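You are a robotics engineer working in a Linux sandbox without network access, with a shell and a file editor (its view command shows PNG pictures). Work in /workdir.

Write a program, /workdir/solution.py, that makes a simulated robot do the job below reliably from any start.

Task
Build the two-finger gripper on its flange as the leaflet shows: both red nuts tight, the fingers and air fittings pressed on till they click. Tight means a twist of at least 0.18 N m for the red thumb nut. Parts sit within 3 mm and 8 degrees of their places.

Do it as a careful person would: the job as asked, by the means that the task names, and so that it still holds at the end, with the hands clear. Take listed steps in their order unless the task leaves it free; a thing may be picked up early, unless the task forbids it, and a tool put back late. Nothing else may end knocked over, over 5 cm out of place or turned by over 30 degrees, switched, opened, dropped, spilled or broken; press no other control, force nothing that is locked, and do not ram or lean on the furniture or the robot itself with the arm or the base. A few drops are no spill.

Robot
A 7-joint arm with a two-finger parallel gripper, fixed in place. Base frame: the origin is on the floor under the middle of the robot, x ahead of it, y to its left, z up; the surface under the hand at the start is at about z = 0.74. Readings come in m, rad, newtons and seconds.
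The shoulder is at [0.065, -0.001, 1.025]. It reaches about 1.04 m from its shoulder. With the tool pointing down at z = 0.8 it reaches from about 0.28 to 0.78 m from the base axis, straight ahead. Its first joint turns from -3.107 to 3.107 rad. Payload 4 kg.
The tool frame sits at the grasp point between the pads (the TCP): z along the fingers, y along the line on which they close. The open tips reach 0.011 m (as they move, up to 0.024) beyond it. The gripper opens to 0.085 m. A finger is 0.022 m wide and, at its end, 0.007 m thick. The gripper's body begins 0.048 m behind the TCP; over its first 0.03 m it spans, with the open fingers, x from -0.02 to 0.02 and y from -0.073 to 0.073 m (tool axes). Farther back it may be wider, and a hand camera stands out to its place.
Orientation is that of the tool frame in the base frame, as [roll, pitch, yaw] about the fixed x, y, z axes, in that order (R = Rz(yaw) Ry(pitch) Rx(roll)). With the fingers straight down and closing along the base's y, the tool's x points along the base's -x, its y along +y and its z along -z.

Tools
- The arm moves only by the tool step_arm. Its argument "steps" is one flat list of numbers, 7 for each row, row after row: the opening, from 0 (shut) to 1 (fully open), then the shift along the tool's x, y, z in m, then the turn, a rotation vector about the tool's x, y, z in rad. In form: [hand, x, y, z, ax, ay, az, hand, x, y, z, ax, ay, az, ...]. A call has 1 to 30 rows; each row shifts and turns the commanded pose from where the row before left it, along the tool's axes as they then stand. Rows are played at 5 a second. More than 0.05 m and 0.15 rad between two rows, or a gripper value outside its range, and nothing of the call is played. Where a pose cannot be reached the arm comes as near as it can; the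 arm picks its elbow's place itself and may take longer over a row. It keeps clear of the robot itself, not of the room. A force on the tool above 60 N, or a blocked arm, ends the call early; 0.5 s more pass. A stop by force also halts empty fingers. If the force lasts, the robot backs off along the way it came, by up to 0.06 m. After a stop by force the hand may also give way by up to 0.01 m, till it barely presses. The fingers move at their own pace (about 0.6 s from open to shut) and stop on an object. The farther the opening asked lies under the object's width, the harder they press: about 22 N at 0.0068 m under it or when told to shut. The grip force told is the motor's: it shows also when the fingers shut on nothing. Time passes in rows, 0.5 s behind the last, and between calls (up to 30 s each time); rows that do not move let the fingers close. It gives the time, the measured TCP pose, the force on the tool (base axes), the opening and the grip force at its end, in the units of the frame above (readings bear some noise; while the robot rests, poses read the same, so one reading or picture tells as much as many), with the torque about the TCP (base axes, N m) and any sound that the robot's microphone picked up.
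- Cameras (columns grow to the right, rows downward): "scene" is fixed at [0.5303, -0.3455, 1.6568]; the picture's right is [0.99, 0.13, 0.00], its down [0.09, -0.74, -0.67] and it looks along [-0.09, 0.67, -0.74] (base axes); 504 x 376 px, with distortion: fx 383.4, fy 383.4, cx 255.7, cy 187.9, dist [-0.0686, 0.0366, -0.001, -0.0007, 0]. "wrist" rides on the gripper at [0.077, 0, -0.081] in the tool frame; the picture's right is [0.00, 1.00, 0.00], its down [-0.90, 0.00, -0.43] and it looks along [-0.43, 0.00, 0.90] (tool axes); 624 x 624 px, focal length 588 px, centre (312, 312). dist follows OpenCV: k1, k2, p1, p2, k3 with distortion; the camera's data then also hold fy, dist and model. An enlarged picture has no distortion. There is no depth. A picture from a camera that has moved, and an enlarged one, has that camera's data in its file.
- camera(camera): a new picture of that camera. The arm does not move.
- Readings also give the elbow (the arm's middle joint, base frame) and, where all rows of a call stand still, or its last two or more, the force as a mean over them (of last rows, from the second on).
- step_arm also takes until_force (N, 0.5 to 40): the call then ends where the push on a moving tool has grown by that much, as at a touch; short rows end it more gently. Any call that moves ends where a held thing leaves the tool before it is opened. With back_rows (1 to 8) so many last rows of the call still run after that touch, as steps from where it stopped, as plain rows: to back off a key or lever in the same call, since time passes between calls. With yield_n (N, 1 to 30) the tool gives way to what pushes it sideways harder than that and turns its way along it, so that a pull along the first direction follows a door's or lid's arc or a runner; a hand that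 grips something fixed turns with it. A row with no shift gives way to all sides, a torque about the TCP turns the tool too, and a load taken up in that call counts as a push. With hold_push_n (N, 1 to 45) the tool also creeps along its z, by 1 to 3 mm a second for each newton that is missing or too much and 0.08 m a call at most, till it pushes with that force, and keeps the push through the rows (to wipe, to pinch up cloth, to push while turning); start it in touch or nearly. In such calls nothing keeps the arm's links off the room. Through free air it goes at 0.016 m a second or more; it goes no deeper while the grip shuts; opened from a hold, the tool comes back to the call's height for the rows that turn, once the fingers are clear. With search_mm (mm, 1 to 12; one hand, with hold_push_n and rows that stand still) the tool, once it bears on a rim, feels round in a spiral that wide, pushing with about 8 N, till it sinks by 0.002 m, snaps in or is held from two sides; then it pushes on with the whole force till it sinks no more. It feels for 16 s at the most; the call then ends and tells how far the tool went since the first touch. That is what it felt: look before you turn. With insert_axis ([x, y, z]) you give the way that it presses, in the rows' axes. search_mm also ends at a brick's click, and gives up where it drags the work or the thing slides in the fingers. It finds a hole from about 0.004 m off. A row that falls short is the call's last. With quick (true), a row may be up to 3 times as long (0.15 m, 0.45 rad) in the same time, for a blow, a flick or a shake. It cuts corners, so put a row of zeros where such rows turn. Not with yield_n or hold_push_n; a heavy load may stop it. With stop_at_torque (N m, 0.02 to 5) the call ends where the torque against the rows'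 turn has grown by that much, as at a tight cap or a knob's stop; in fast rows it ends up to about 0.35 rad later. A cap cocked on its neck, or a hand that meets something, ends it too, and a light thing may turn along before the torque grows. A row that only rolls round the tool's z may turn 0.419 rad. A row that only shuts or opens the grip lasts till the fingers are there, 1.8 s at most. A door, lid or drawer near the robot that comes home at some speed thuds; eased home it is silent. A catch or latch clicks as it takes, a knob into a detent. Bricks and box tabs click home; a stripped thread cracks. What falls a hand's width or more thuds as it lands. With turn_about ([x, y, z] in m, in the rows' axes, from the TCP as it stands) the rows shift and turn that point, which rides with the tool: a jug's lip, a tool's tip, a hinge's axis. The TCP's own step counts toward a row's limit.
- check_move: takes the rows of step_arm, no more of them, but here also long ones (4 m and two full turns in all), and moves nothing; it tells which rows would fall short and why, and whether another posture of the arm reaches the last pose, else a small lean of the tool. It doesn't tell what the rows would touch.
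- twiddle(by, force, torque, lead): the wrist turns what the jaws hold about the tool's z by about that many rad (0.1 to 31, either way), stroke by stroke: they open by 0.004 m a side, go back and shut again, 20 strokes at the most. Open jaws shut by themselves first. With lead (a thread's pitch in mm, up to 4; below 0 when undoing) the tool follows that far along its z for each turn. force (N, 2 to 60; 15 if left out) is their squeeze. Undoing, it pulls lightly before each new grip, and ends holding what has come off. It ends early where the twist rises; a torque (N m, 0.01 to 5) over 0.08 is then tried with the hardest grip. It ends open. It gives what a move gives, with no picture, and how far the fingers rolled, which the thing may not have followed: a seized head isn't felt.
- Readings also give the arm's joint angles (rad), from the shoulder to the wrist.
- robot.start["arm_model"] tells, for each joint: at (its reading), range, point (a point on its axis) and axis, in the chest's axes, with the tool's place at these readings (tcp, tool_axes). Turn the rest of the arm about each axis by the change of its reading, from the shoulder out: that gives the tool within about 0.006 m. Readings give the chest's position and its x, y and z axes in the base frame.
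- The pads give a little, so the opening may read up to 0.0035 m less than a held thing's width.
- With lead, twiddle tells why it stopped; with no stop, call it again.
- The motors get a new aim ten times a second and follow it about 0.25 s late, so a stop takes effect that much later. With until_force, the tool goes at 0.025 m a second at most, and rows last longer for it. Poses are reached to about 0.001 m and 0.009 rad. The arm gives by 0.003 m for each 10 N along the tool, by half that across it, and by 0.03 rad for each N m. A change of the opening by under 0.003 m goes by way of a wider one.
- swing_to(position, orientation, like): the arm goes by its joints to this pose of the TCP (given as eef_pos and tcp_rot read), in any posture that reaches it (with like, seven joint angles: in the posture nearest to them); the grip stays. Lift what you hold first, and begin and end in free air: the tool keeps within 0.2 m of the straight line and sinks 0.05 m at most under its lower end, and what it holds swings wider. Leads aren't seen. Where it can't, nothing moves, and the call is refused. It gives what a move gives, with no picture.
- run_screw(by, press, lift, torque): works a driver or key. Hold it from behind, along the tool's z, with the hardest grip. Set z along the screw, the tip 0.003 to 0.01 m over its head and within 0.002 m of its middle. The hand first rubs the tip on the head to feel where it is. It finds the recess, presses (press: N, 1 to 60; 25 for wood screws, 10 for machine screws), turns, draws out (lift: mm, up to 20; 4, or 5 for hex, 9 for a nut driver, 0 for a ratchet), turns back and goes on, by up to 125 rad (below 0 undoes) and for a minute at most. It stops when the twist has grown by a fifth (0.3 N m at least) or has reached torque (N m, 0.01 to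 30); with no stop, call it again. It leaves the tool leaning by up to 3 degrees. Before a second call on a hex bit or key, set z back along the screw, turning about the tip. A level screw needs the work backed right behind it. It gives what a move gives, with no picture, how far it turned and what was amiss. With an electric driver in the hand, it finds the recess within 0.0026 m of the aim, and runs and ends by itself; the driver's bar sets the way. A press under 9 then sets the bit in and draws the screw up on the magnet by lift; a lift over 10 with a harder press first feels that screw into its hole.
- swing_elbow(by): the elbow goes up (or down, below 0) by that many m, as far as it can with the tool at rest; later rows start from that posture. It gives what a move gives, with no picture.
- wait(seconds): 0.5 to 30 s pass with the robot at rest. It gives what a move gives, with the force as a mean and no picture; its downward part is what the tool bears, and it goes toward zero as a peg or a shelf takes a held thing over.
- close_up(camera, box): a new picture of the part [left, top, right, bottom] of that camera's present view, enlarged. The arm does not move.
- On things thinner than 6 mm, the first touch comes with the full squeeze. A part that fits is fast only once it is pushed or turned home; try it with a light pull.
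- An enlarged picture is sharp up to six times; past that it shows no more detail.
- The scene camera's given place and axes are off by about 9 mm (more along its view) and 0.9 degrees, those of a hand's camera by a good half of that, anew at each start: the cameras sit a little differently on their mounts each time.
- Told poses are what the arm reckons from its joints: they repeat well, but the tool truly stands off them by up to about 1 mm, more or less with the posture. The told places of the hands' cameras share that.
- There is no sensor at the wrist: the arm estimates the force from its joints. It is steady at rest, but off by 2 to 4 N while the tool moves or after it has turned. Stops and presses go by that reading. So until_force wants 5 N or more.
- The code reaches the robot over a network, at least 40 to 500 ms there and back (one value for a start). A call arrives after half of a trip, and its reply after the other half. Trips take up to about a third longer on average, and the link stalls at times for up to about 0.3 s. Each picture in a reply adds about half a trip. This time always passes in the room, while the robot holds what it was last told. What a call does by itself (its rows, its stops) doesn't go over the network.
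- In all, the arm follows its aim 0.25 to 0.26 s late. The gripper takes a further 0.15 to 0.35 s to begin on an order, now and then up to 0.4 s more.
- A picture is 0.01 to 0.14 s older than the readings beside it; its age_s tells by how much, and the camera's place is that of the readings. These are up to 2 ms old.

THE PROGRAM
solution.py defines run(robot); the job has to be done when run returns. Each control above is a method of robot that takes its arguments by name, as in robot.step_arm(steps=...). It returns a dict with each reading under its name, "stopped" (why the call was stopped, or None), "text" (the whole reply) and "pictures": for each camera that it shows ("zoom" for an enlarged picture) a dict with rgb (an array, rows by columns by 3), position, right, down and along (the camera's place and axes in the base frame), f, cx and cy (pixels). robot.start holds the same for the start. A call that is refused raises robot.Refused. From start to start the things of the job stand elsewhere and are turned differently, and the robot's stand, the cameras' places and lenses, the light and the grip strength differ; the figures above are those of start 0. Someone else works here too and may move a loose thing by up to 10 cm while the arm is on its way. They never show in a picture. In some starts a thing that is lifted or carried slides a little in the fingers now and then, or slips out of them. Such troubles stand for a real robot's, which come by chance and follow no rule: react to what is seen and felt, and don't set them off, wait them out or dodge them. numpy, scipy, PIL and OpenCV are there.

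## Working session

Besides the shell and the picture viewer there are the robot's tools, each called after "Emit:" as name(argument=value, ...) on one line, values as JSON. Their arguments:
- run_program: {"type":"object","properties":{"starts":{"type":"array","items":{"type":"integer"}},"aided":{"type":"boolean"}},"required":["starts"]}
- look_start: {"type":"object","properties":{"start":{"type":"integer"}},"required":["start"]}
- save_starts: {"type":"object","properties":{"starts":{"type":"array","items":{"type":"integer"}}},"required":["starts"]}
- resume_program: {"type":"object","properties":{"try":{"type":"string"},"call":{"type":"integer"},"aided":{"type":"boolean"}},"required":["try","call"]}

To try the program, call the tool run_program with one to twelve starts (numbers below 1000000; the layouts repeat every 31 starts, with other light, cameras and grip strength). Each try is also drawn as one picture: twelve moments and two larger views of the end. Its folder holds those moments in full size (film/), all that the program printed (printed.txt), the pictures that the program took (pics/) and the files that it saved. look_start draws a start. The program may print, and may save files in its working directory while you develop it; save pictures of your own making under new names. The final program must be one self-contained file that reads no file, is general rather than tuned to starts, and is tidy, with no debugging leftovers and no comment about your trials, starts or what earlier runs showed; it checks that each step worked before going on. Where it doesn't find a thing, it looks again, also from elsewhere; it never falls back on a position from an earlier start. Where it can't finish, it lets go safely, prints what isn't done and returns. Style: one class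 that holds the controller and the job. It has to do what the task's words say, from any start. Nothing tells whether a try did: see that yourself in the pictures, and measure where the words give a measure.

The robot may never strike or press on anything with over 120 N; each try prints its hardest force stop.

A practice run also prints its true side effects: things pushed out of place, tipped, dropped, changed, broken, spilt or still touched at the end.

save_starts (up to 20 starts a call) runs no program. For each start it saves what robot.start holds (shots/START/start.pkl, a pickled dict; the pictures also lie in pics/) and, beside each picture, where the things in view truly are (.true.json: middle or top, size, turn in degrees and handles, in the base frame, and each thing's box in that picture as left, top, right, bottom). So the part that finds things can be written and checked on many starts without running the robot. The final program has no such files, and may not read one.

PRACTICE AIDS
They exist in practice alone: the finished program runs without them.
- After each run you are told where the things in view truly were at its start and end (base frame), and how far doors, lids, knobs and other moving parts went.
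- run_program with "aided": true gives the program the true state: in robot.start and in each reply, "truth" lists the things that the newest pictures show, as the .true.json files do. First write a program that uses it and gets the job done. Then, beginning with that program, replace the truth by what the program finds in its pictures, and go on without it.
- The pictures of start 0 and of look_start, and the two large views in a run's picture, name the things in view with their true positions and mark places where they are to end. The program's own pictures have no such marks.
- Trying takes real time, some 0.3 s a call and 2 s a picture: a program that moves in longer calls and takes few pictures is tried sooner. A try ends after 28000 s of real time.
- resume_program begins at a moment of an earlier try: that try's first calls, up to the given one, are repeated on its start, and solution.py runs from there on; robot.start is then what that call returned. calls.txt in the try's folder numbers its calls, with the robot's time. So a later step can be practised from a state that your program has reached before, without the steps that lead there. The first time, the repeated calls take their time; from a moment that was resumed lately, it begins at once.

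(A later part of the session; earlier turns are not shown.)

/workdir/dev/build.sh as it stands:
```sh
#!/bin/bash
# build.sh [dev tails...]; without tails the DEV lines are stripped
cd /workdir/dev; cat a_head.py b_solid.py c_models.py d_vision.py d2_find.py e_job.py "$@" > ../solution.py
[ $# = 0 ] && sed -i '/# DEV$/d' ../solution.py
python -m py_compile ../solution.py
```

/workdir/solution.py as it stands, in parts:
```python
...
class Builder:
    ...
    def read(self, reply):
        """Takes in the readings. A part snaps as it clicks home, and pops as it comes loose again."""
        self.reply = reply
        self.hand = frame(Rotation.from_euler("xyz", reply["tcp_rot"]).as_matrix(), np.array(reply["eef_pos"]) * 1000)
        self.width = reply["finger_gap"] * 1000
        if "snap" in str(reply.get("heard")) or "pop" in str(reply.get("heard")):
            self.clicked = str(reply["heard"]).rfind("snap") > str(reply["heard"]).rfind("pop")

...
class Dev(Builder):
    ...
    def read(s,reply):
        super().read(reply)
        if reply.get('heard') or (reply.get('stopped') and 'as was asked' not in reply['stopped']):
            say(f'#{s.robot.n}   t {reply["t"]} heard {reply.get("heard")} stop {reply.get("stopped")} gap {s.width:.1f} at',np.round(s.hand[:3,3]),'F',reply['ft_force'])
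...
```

View /workdir/runs/043_start318/film.png

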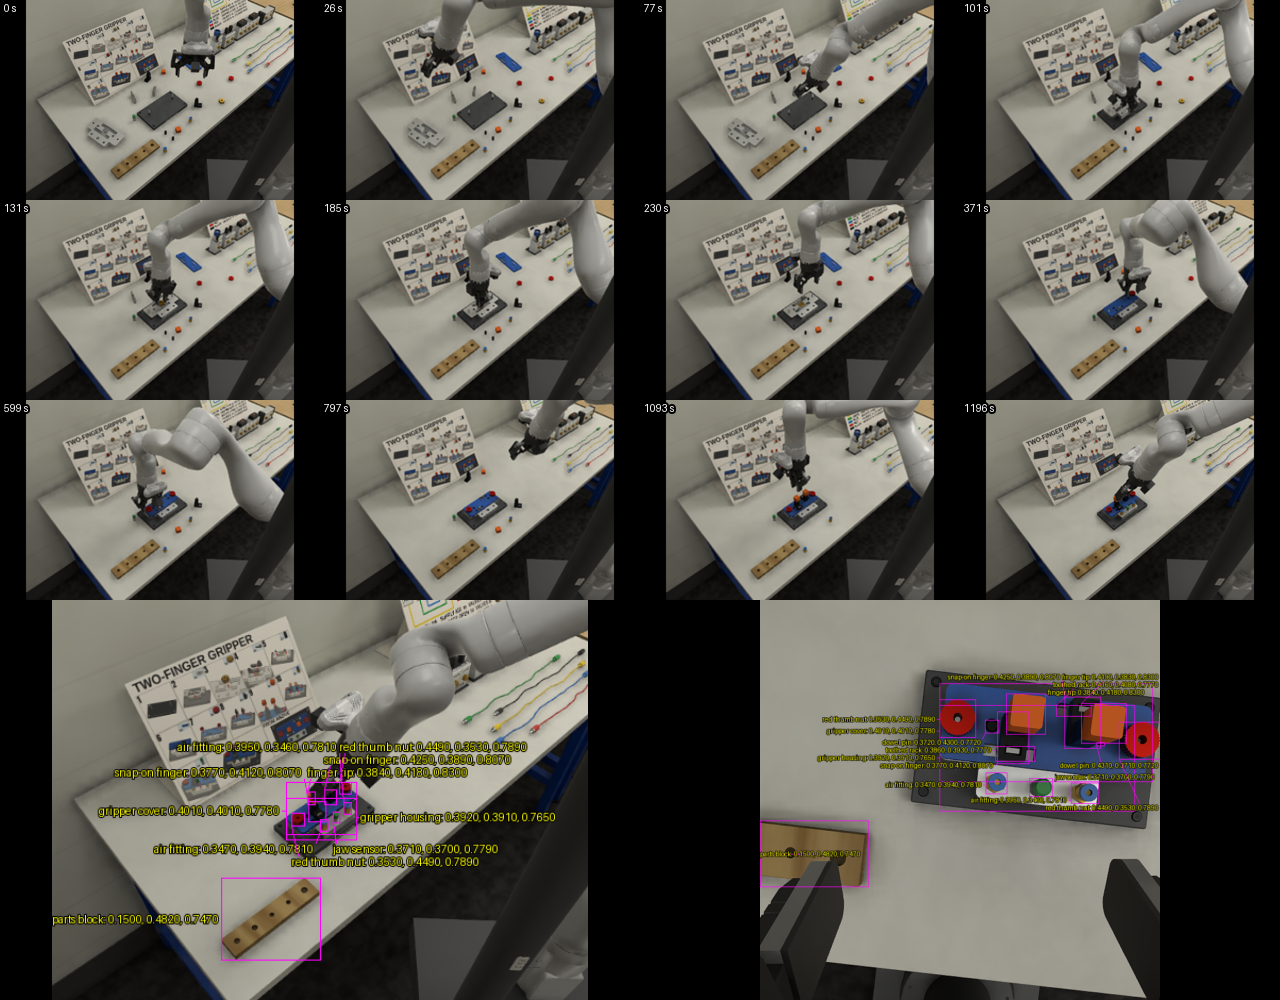

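```bash
cd /workdir/dev; ./build.sh; cat d_vision.py d2_find.py
```

```text
# ---------------------------------------------------------------- pictures

FIXED = 3e-5  # the spread of a coordinate that a fit may not change


def told_camera(picture):
    axes = Rotation.from_matrix(np.c_[picture["right"], picture["down"], picture["along"]]).as_matrix()
    return frame(axes, np.array(picture["position"]) * 1000)


def view_of(picture, camera):
    """A picture with its camera's pose. fingers may hide things in it; searches skip the ignored pixels."""
    return Record(rgb=np.ascontiguousarray(picture["rgb"]), f=picture["f"], camera=camera, cache={},
                  centre=np.array([picture["cx"], picture["cy"]]) - 0.5, fingers=[], ignored=None)


def project(view, points):
    local = apply(inverse(view.camera), points)
    return view.f * local[..., :2] / np.maximum(local[..., 2:], 1.0) + view.centre


def rays_of(view, pixels):
    flat = (np.asarray(pixels, float) - view.centre) / view.f
    return unit(np.concatenate([flat, np.ones_like(flat[..., :1])], -1) @ view.camera[:3, :3].T)


def on_plane(view, pixels, z):
    rays, eye = rays_of(view, pixels), view.camera[:3, 3]
    return eye + rays * (z - eye[2]) / np.minimum(rays[..., 2:], -0.05)


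def within(view, pixels, margin=0):
    return ((pixels >= margin) & (pixels <= np.array(view.rgb.shape[1::-1]) - 1 - margin)).all(-1)


def blurred(view, sigma):
    return cv2.GaussianBlur(view.rgb.astype("f4"), (0, 0), sigma)


def sample(image, pixels):
    pixels = pixels.astype("f4")
    return cv2.remap(image, pixels[..., 0], pixels[..., 1], cv2.INTER_LINEAR, borderMode=cv2.BORDER_REPLICATE)


def seen_edges(model, place, view, others=(), most=500, tolerance=0.25):
    """Edge points and directions of a model (in its own axes) that the view shows."""
    eye = view.camera[:3, 3]
    sight = model.round.points - apply(inverse(place), eye)
    rim = (sight * model.round.face_a).sum(1) * (sight * model.round.face_b).sum(1) < 0
    points = np.vstack([model.sharp.points, model.round.points[rim]])
    along = np.vstack([model.sharp.along, model.round.along[rim]])
    world = apply(place, points)
    rays = unit(world - eye)
    slanted = np.linalg.norm(np.cross(along @ place[:3, :3].T, rays), axis=1) > 0.25
    keep = np.flatnonzero(within(view, project(view, world), 3) & slanted)
    keep = keep[np.unique(np.linspace(0, len(keep) - 1, min(len(keep), 2 * most)).astype(int))]
    for body, at in [(model, place), *view.fingers, *others]:
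        free = cast(body, at, eye, rays[keep])[0] > np.linalg.norm(world[keep] - eye, axis=1) - tolerance
        keep = keep[free]
    return points[keep], along[keep]


def edge_normals(view, world, along):
    pixels = project(view, world)
    return pixels, unit(project(view, world + 0.1 * along) - pixels)[:, ::-1] * [1, -1]


def edge_peaks(view, pixels, normals, step, reach=9):
    """Offsets (px) and strengths (0 to 1) of the sharp steps of colour across each edge point."""
    offsets = np.arange(-reach - 2, reach + 3) * step
    line = pixels[:, None] + offsets[:, None] * normals[:, None]
    if ("blur", step) not in view.cache:
        view.cache["blur", step] = (256 * blurred(view, 0.7 * step)).astype("u2")
    tangent = normals[:, None, ::-1] * [1, -1]
    profile = np.mean([sample(view.cache["blur", step], line + k * step * tangent) for k in (-1.5, 0, 1.5)], 0) / 256
    change = np.linalg.norm(profile[:, 2:] - profile[:, :-2], axis=2)
    left, top, right = change[:, :-2], change[:, 1:-1], change[:, 2:]
    peak = (top > left) & (top >= right) & within(view, line[:, 2:-2], 1)
    bend = np.maximum(2 * top - left - right, 1e-6)
    sharp = np.maximum(np.minimum(top, 3 * bend) - 3.5 / np.sqrt(step), 0)
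    strength = peak * sharp / (sharp + 3 + 0.08 * profile[:, 2:-2].mean(2))
    return offsets[2:-2] + np.where(peak, 0.5 * step * (right - left) / bend, 0), strength


def nearest_peak(offsets, strength, predicted, width):
    miss = offsets - predicted[:, None]
    weight = strength * np.exp(-0.5 * (miss / width) ** 2)
    rows, best = np.arange(len(miss)), weight.argmax(1)
    return miss[rows, best], weight[rows, best]


def fit(model, place, views, others=(), slack=2.0, spread=(5, 5, 1, 0.2 * DEG, 0.2 * DEG, 10 * DEG),
        axes=np.eye(3), prior=None, most=500):
    """Fits the model's edges to the views, from a pose that is up to slack mm off.

    spread holds the deviations (three shifts, three turns, in axes) from the prior pose to expect.
    The result has the pose, the count of the edge points in view and the share of them that was found (score).
    """
    prior = place if prior is None else prior
    stiffness = 1 / np.square(spread)
    scales = [v.f / np.linalg.norm(apply(place, model.middle) - v.camera[:3, 3]) for v in views]
    stages = int(np.clip(np.ceil(np.log2(slack * max(scales) / 4)), 0, 4))
    result = Record(place=place, score=0.0, count=0)
    for stage in [*range(stages, -1, -1), 0]:
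        data = []
        for view, scale in zip(views, scales):
            step = 2.0 ** max(0, round(stage + np.log2(scale / max(scales))))
            points, along = seen_edges(model, place, view, others, most)
            if len(points):
                pixels, normals = edge_normals(view, apply(place, points), along @ place[:3, :3].T)
                data.append((view, step, points, pixels, normals, *edge_peaks(view, pixels, normals, step)))
        if not data:
            return result
        for width in (1.5, 1.0, 0.8) if result.count and not stage else (4, 3, 2.2, 1.6, 1.2, 1.0):
            middle = apply(place, model.middle)
            normal = np.diag(stiffness)
            pull = -stiffness * np.r_[(middle - apply(prior, model.middle)) @ axes, turn_between(prior, place) @ axes]
            found = []
            for view, step, points, pixels, normals, offsets, strength in data:
                world = apply(place, points)
                now = project(view, world)
                predicted = ((now - pixels) * normals).sum(1)
                miss, weight = nearest_peak(offsets, strength, predicted, width * step)
                found.append(np.minimum(1, 3 * nearest_peak(offsets, strength, predicted, 1.2 * step)[1]))
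                depth = (world - view.camera[:3, 3]) @ view.camera[:3, 2]
                shift = np.c_[view.f * normals, -((now - view.centre) * normals).sum(1)] / depth[:, None]
                shift = shift @ view.camera[:3, :3].T
                rows = np.c_[shift @ axes, np.cross(world - middle, shift) @ axes]
                weight = weight * min(1, 40 / len(points)) / (0.6 * width * step) ** 2
                normal = normal + rows.T @ (weight[:, None] * rows)
                pull = pull + rows.T @ (weight * miss)
            change = np.linalg.solve(normal, pull)
            place = pose(*axes @ change[:3]) @ turned_about(place, middle, axes @ change[3:])
        found = np.concatenate(found)
        result = Record(place=place, score=found.mean(), count=len(found))
    return result


def edge_maps(view, step):
    """For eight directions, how much of a sharp edge there is near each pixel of a view shrunk by step."""
    if ("maps", step) not in view.cache:
        small = cv2.resize(view.rgb.astype("f4"), None, fx=1 / step, fy=1 / step, interpolation=cv2.INTER_AREA)
        fine, wide = cv2.GaussianBlur(small, (0, 0), 0.8), cv2.GaussianBlur(small, (0, 0), 2.5)
        detail = fine - 0.8 * wide
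        dx, dy = cv2.Sobel(detail, -1, 1, 0) / 4, cv2.Sobel(detail, -1, 0, 1) / 4
        xx, xy, yy = (dx * dx).sum(2), (dx * dy).sum(2), (dy * dy).sum(2)
        angle = np.arctan2(2 * xy, xx - yy) / 2
        sharp = np.sqrt(xx + yy)
        crest = sharp > 0.6 * cv2.dilate(sharp, np.ones((5, 5)))
        sharp = np.maximum(sharp - 3 / np.sqrt(step), 0)
        strength = crest * sharp / (sharp + 2 + 0.04 * fine.mean(2))
        if view.ignored is not None:
            ignored = cv2.resize(view.ignored.astype("f4"), strength.shape[::-1], interpolation=cv2.INTER_AREA)
            strength *= 1 - 0.8 * ignored
        maps = [strength * np.cos(angle - k * np.pi / 8) ** 8 for k in range(8)]
        view.cache["maps", step] = np.array([75 * m + 175 * cv2.dilate(m, np.ones((3, 3))) for m in maps], "u1")
    return view.cache["maps", step]


def search(model, places, view, reach, grain=1.0, others=(), level=True, keep=3):
    """Tries each pose shifted by up to reach mm, in steps of about grain mm: the best few poses.

    A level shift keeps the height; otherwise it is across the line of sight.
    """
    eye = view.camera[:3, 3]
    scale = view.f / np.linalg.norm(apply(places[0], model.middle) - eye)
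    step = int(np.clip(round(grain * scale), 1, 12))
    span = int(np.ceil(reach * scale / step))
    maps = np.pad(edge_maps(view, step), ((0, 0), (span, span), (span, span)))
    windows = np.lib.stride_tricks.sliding_window_view(maps, (2 * span + 1, 2 * span + 1), (1, 2))
    found = []
    for place in places:
        points, along = seen_edges(model, place, view, others, most=120)
        if len(points) < 12:
            continue
        pixels, normals = edge_normals(view, apply(place, points), along @ place[:3, :3].T)
        u, v = np.minimum((pixels + 0.5) // step, np.array(windows.shape[2:0:-1]) - 1).astype(int).T
        direction = np.round(np.arctan2(normals[:, 1], normals[:, 0]) * 8 / np.pi).astype(int) % 8
        score = windows[direction, v, u].sum(0, "i4") / (len(points) + 8)
        shift = (np.array(np.unravel_index(score.argmax(), score.shape))[::-1] - span) * step
        middle = apply(place, model.middle)
        pixel = project(view, middle) + shift
        moved = on_plane(view, pixel, middle[2]) if level else eye + rays_of(view, pixel) * np.linalg.norm(middle - eye)
        found.append((score.max(), pose(*(moved - middle)) @ place))
    return [place for _, place in sorted(found, key=lambda f: -f[0])[:keep]]




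# ---------------------------------------------------------- finding things

HUES = {"red": (-20, 11), "orange": (11, 29), "brass": (29, 62), "green": (85, 175), "blue": (195, 245)}
ROUND = 15  # the period, in degrees, that is given to a round part
CELL = 2.0
CHART_CORNER = np.array([-540.0, -320.0])


def brush(size):
    return cv2.getStructuringElement(cv2.MORPH_ELLIPSE, (int(size) | 1, int(size) | 1))


def morph(mask, how, size):
    return cv2.morphologyEx(mask.astype("u1"), how, brush(size)) > 0


def spanned(mask):
    """The convex hull of the biggest patch of a mask."""
    labels = ndimage.label(mask)[0]
    rim = cv2.convexHull(cv2.findNonZero((labels == np.bincount(labels[mask], minlength=1).argmax()).astype("u1")))
    return cv2.fillConvexPoly(np.zeros(mask.shape, "u1"), rim, 1) > 0


def shades(view):
    """Masks of each colour (the table counts as white), of the table, of what has sharp edges, and of the fingers."""
    if "shades" not in view.cache:
        image, soft = blurred(view, 1.2), blurred(view, 3.0)
        pixels = image[::4, ::4].reshape(-1, 3)
        white = np.median(pixels[pixels.min(1) > 0.7 * np.percentile(pixels.min(1), 90)], 0)
        hue, saturation, value = cv2.split(cv2.cvtColor(image / white, cv2.COLOR_RGB2HSV))
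        hue, vivid = (hue + 60) % 360 - 60, (saturation > 0.22) & (value > 0.3)
        masks = {name: vivid & (low <= hue) & (hue < high) for name, (low, high) in HUES.items()}
        masks.update(black=~vivid & (value < 0.38), steel=~vivid & (value > 0.33), grey=~vivid & (value < 0.7))
        masks["table"] = spanned(morph(~masks["grey"], cv2.MORPH_OPEN, 9))
        masks["sharp"] = np.abs(image - soft).max(2) > 2.5 + 0.012 * soft.max(2)
        masks["busy"] = morph(morph(masks["sharp"], cv2.MORPH_DILATE, 3), cv2.MORPH_CLOSE, 27)
        coarse = np.stack(np.meshgrid(np.arange(0, hue.shape[1], 4), np.arange(0, hue.shape[0], 4)), -1)
        hit = np.zeros(coarse.shape[:2], bool)
        for body, at in view.fingers:
            hit |= cast(body, at, view.camera[:3, 3], rays_of(view, coarse).reshape(-1, 3))[1].reshape(hit.shape) != ""
        masks["fingers"] = cv2.resize(morph(hit, cv2.MORPH_DILATE, 7).astype("u1"), hue.shape[::-1]) > 0
        view.cache["shades"] = masks
    return view.cache["shades"]


def lookup(mask, pixels):
    column, row = np.moveaxis(np.clip(pixels + 0.5, 0, np.array(mask.shape[::-1]) - 1).astype(int), -1, 0)
    return mask[row, column]


def shows(view, points):
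    pixels = project(view, points)
    return within(view, pixels) & ~lookup(shades(view)["fingers"], pixels)


def spot_flange(view):
    """Where a dark oblong of the flange's size lies on light ground: how clearly, and its rough pose."""
    x, y = np.mgrid[-400:1000:4.0, -900:900:4.0]
    pixels = project(view, np.stack([x, y, np.full_like(x, TABLE + 16)], -1))
    grey, shown = sample(view.rgb, pixels).mean(2), within(view, pixels)
    light = np.where(shown, np.clip(4 * grey / np.percentile(grey[shown], 85) - 2, 0, 1), 0.5).astype("f4")
    u, v = np.mgrid[-35:36, -35:36] * 4.0
    found = []
    for yaw in np.arange(0, 180, 4) * DEG:
        along, across = u * np.cos(yaw) + v * np.sin(yaw), v * np.cos(yaw) - u * np.sin(yaw)
        outside = np.maximum(np.abs(along) - 100, np.abs(across) - 56)
        inner, ring = outside < -4, (outside > 10) & (outside < 30)
        contrast = cv2.filter2D(light, -1, ring / ring.sum() - inner / inner.sum())
        found.append((contrast.max(), x.flat[contrast.argmax()], y.flat[contrast.argmax()], yaw))
    contrast, x, y, yaw = max(found)
    faces_robot = np.sin(azimuth((x, y)) - yaw) > 0
    return contrast, pose(x, y, TABLE + 16, yaw if faces_robot else yaw - np.pi) @ pose(y=10)


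def chart(views, base):
    """A map of the table round the flange: for each cell, the share of the views with each shade there."""
    x, y = np.mgrid[CHART_CORNER[0]:700:CELL, CHART_CORNER[1]:380:CELL]
    cells = apply(base, np.stack([x, y, np.full_like(x, TABLE + 10 - base[2, 3])], -1))
    seen, sums = np.zeros(x.shape), {}
    for view in views:
        pixels, shown, masks = project(view, cells), shows(view, cells), dict(shades(view))
        masks["steel"] = morph(masks["steel"], cv2.MORPH_ERODE, 13) & masks["busy"]
        seen += shown
        for name, mask in masks.items():
            sums[name] = sums.get(name, 0) + (shown & lookup(mask, pixels))
    shares = {name: (total / np.maximum(seen, 1)).astype("f4") for name, total in sums.items()}
    top = spanned(morph((seen > 0) & (shares["grey"] < 0.5), cv2.MORPH_OPEN, 10 / CELL)) & (seen > 0)
    return Record(cells=cells, top=top, base=base, behind=y > 0, shares={name: shares[name] * top for name in shares})


def footprints(table, things, margin):
    """The cells of the chart that lie within margin of the things."""
    mask = np.zeros(table.top.shape, "u1")
    for model, place in things:
        corners = (apply(inverse(table.base) @ place, model.hull)[:, :2] - CHART_CORNER) / CELL
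        cv2.fillConvexPoly(mask, cv2.convexHull(np.round(corners[:, ::-1]).astype("i4")), 1)
    return morph(mask, cv2.MORPH_DILATE, 2 * margin / CELL)


def taken(table, known):
    """The cells where something other than bare table or a known thing shows."""
    return ((table.shares["busy"] > 0.4) | (table.shares["black"] > 0.5)) & ~footprints(table, known, 12)


def bulky(table, known):
    """The cells of unknown things that are bigger than any part."""
    return morph(morph(taken(table, known), cv2.MORPH_CLOSE, 14 / CELL), cv2.MORPH_OPEN, 50 / CELL)


def furniture(table, known):
    """Points on the bulky things behind the work: the leaflet, which leans back, and the valves."""
    big = morph(bulky(table, known) & table.behind, cv2.MORPH_OPEN, 40 / CELL)
    joined = cv2.morphologyEx(big.astype("u1"), cv2.MORPH_CLOSE, np.ones((45, 1))) & table.top
    labels, count = ndimage.label(big | joined)
    points = [np.zeros((0, 3))]
    for label in range(1, count + 1):
        rows, columns = np.nonzero(labels == label)
        if np.ptp(rows) * CELL > 300:
            x = np.unique(rows)[20:-20]
            foot = np.polyfit(x, [columns[rows == r].min() for r in x], 1)
            x, z = (a.ravel() for a in np.mgrid[rows.min():rows.max():4, 0:270:8.0])
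            corner = np.c_[x, np.polyval(foot, x) + z * np.tan(30 * DEG) / CELL] * CELL + CHART_CORNER
            points.append(apply(table.base, np.c_[corner, z + TABLE - table.base[2, 3]]))
        else:
            cells = table.cells[::4, ::4][morph(labels == label, cv2.MORPH_DILATE, 80 / CELL)[::4, ::4]]
            points += [cells + z * UP for z in range(0, 130, 20)]
    return np.vstack(points)


def colour_match(model, place, view, others=()):
    """How well the view has the model's colours inside its outline, and has them not just outside."""
    corners, eye = project(view, apply(place, model.hull)), view.camera[:3, 3]
    low, high = corners.min(0), corners.max(0)
    pixels = np.stack(np.meshgrid(*np.linspace(low - (high - low) / 6, high + (high - low) / 6, 36).T), -1)
    rays = rays_of(view, pixels).reshape(-1, 3)
    distance, colour = (a.reshape(36, 36) for a in cast(model, place, eye, rays))
    usable = within(view, pixels) & ~lookup(shades(view)["fingers"], pixels)
    for body, at in others:
        usable &= cast(body, at, eye, rays)[0].reshape(36, 36) >= np.minimum(distance, 1e6) - 1
    inside = ndimage.binary_erosion(colour != "") & usable
    outside = ~ndimage.binary_dilation(colour != "", iterations=2) & usable & lookup(shades(view)["table"], pixels)
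    right, spilt = np.zeros((2, 36, 36), bool)
    for name in set(colour[inside]):
        there = lookup(shades(view)[name], pixels)
        right |= there & (colour == name)
        spilt |= there & (name != "steel")
    return (right & inside).sum() / max(inside.sum(), 1) * (1 - (spilt & outside).sum() / max(outside.sum(), 1))


def lying(model, down):
    """The pose in which a model touches z = 0 with one of its directions down and its middle over the origin."""
    turned = frame(Rotation.align_vectors([-UP], [down])[0].as_matrix())
    return pose(*-apply(turned, model.middle)[:2], -apply(turned, model.hull)[:, 2].min()) @ turned


def distinct(downs, period):
    """The directions, less those that are near an earlier one once the part's symmetry is allowed for."""
    kept = np.zeros((0, 3))
    for down in downs:
        if all((kept @ apply(pose(yaw=yaw * DEG), down) < 0.95).all() for yaw in range(0, 360, period)):
            kept = np.vstack([kept, down])
    return kept


def is_reversible(model):
    """Whether a part is the same upside down."""
    flipped = turned_about(pose(), model.middle, (np.pi, 0, 0))
    return (colour_at(model, model.inner) == colour_at(model, apply(flipped, model.inner))).mean() > 0.95


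def resting_poses(model, period):
    """The ways in which a part can come to lie on level ground. The first is upright."""
    weight, faces = model.inner.mean(0), ConvexHull(model.hull).equations
    heights = -faces[:, :3] @ weight - faces[:, 3]
    feet = weight + heights[:, None] * faces[:, :3]
    steady = ((feet @ faces[:, :3].T + faces[:, 3]).max(1) < 0.02) & (heights < 2.5 * heights.min())
    steady &= faces[:, 2] < (0.9 if is_reversible(model) else 2)
    downs = [-UP, *faces[steady, :3][np.argsort(heights[steady])]]
    if period == ROUND:
        downs = [np.array([np.hypot(x, y), 0, z]) for x, y, z in downs]
    return [lying(model, down) for down in distinct(downs, period)]


def all_round(spot, rest, period, step):
    """A resting pose on the spot, at every turn that makes a difference."""
    return [pose(*spot, yaw * DEG) @ rest for yaw in range(0, period if abs(rest[2, 2]) > 0.99 else 360, step)]


def on_table(model, place):
    return raised(place, TABLE - apply(place, model.hull)[:, 2].min())


def best_of(results):
    return max(results, key=lambda result: result.score)


def likeliest(results, bias=lambda result: 1):
    """Of the fits that score about as well as the best, the one that accounts for the most edges."""
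    best = best_of(results)
    return max((result for result in results if result.score > max(0.55, best.score - 0.2)), default=best,
               key=lambda result: (result.score - 0.45) * result.count * bias(result))


def overlap(model, place, others):
    """The share of a thing's material that would lie within the table or the others."""
    points = apply(place, model.inner[:150])
    sunk = points[:, 2] < TABLE - 1
    for body, at in others:
        if np.linalg.norm(apply(at, body.middle) - points.mean(0)) < body.radius + model.radius:
            sunk |= colour_at(body, apply(inverse(at), points)) != ""
    return sunk.mean()


def recognise(model, places, views, reach, others=(), propped=False):
    """The best fit, by edges and colours, of a thing that lies within reach of one of the poses.

    The height and tilt of a propped thing are not known; else they are those of the poses.
    """
    middle, corners = apply(places[0], model.middle), apply(places[0], model.hull)
    views = sorted((view for view in views if shows(view, middle)), key=lambda view: np.linalg.norm(
        project(view, middle) - view.centre) - 600 * shows(view, corners).mean())[:3]
    spread = (4, 4, 5, 12 * DEG, 12 * DEG, 8 * DEG) if propped else (4, 4, 0.05, 0.05 * DEG, 0.05 * DEG, 6 * DEG)
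    found = [Record(place=places[0], score=0.0)]
    grain, keep = max(1, model.radius / 30), max(3, min(12, len(places) // 40))
    for place in search(model, places, views[0], reach, grain, others, keep=keep) if views else []:
        result = fit(model, place, views, others, max(2 + 2 * propped, model.radius / 12), spread, most=150)
        result.score *= np.mean([colour_match(model, result.place, view, others) for view in views])
        result.score *= max(shows(view, apply(result.place, model.hull)).mean() for view in views) ** 0.5
        result.score *= min(1, result.count / 40) * np.clip(1.2 - 2 * overlap(model, result.place, others), 0, 1)
        found.append(result)
    return likeliest(found) if propped else best_of(found)


def likely_spots(table, colours, radius, known, most):
    """The points of the chart with a patch of the colours and about the radius, alone or against a bulky thing."""
    share = sum(table.shares[name] for name in colours) * ~footprints(table, known, 5)
    size, big, spots = radius / 3 / CELL, bulky(table, known) & (radius < 50), []
    for patches in share, share * ~big:
        heat = cv2.GaussianBlur(patches, (0, 0), size) - 0.9 * cv2.GaussianBlur(patches, (0, 0), 2.5 * size)
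        peaks = (heat == ndimage.maximum_filter(heat, int(4 * size) | 1)) & (heat > 0.02)
        peaks &= ~morph(big, cv2.MORPH_ERODE, 14 / CELL)
        spots += [spot for spot in table.cells[peaks][np.argsort(-heat[peaks])][:most]
                  if all(np.linalg.norm(spot - other) > 5 for other in spots)]
    return spots


def outlines(view, things):
    """The mask of the pixels where the view shows edges of the things."""
    mask = np.zeros(view.rgb.shape[:2], bool)
    for model, place in things:
        edges = apply(place, seen_edges(model, place, view, most=1500)[0])
        mask[tuple(np.round(project(view, edges)).astype(int).T[::-1])] = True
    return mask


def odd_spots(table, near, views, known, radius):
    """The points over the near cells, best first, where the views have edges that the known things do not explain."""
    grid = table.cells[near] + np.arange(0, 65, 8)[:, None, None] * UP
    total, count = np.zeros((2, *grid.shape[:2]))
    for view in views:
        odd = shades(view)["sharp"] & ~morph(outlines(view, known), cv2.MORPH_DILATE, 9)
        scale = view.f / (view.camera[2, 3] - TABLE)
        density = cv2.GaussianBlur(odd.astype("f4"), (0, 0), scale * min(radius, 20) / 2)
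        shown = shows(view, grid)
        total += shown * np.sqrt(lookup(density, project(view, grid)))
        count += shown
    heat = np.zeros((len(grid), *near.shape), "f4")
    heat[:, near] = total / (count + 0.3)
    peaks = ((heat == ndimage.maximum_filter(heat, (11, 15, 15))) & (heat > 0))[:, near]
    return grid[peaks][np.argsort(-heat[:, near][peaks])]
```

```bash
cd /workdir; python - <<'E'
import ast,re
src=open('solution.py').read()
t=ast.parse(src)
names=[n.name for n in ast.walk(t) if isinstance(n,(ast.FunctionDef,ast.ClassDef))]
for n in t.body:
    if isinstance(n,ast.Assign):
        for tg in n.targets:
            names+=[x.id for x in ast.walk(tg) if isinstance(x,ast.Name)]
    if isinstance(n,(ast.Import,ast.ImportFrom)):
        names+=[(a.asname or a.name) for a in n.names]
for n in names:
    if len(re.findall(r'\b'+n+r'\b',src))<2: print('unused',n)
# unused locals
for f in ast.walk(t):
    if isinstance(f,ast.FunctionDef):
        st={x.id for x in ast.walk(f) if isinstance(x,ast.Name) and isinstance(x.ctx,ast.Store)}|{a.arg for a in f.args.args}
        ld={x.id for x in ast.walk(f) if isinstance(x,ast.Name) and isinstance(x.ctx,ast.Load)}
        u=st-ld-{'_','self'}
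        if u: print(f.name,u)
print([ (i+1) for i,l in enumerate(src.split('\n')) if len(l)>120])
print(re.findall(r'DEV|open\(|truth|pickle|imwrite',src))
print([m.start() for m in re.finditer(r'\n\n\n\n',src)])
E
grep -n "print(" solution.py; wc -l solution.py
```

```text
unused __init__
[]
[]
[8126, 25883]
1708:                print(f"Step {number + 1}, {LEAFLET[number].name}: {trouble}")
1731:            print(f"Not seen in place at the end: {', '.join(part.name for part in doubtful)}.")
1740:            print(f"Stopped: {trouble}. Parts not fitted: {left}.")
1745 solution.py
```

```bash
cd /workdir/dev; python - <<'E'
for f in 'a_head b_solid c_models d_vision d2_find e_job'.split():
    s=open(f+'.py').read().strip('\n')+'\n'
    if f!='e_job': s+='\n\n'
    open(f+'.py','w').write(s)
E
./build.sh; python - <<'E'
import re
s=open('/workdir/solution.py').read()
print(len(re.findall(r'\n\n\n\n',s)), s.count('\n'), [l for l in s.split('\n') if l.startswith('# ---')])
E
cp ../solution.py /workdir/dev/final_v1.txt; md5sum ../solution.py
```

```text
0 1743 ['# ------------------------------------------------------------------ poses', '# ----------------------------------------------------------- solid models', '# ------------------------------------------------------ the things and the hand', '# ---------------------------------------------------------------- pictures', '# ---------------------------------------------------------- finding things', '# ---------------------------------------------------------------- the job']
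4877ee83d63dc7ca6e3d685c31e4542f  ../solution.py
```

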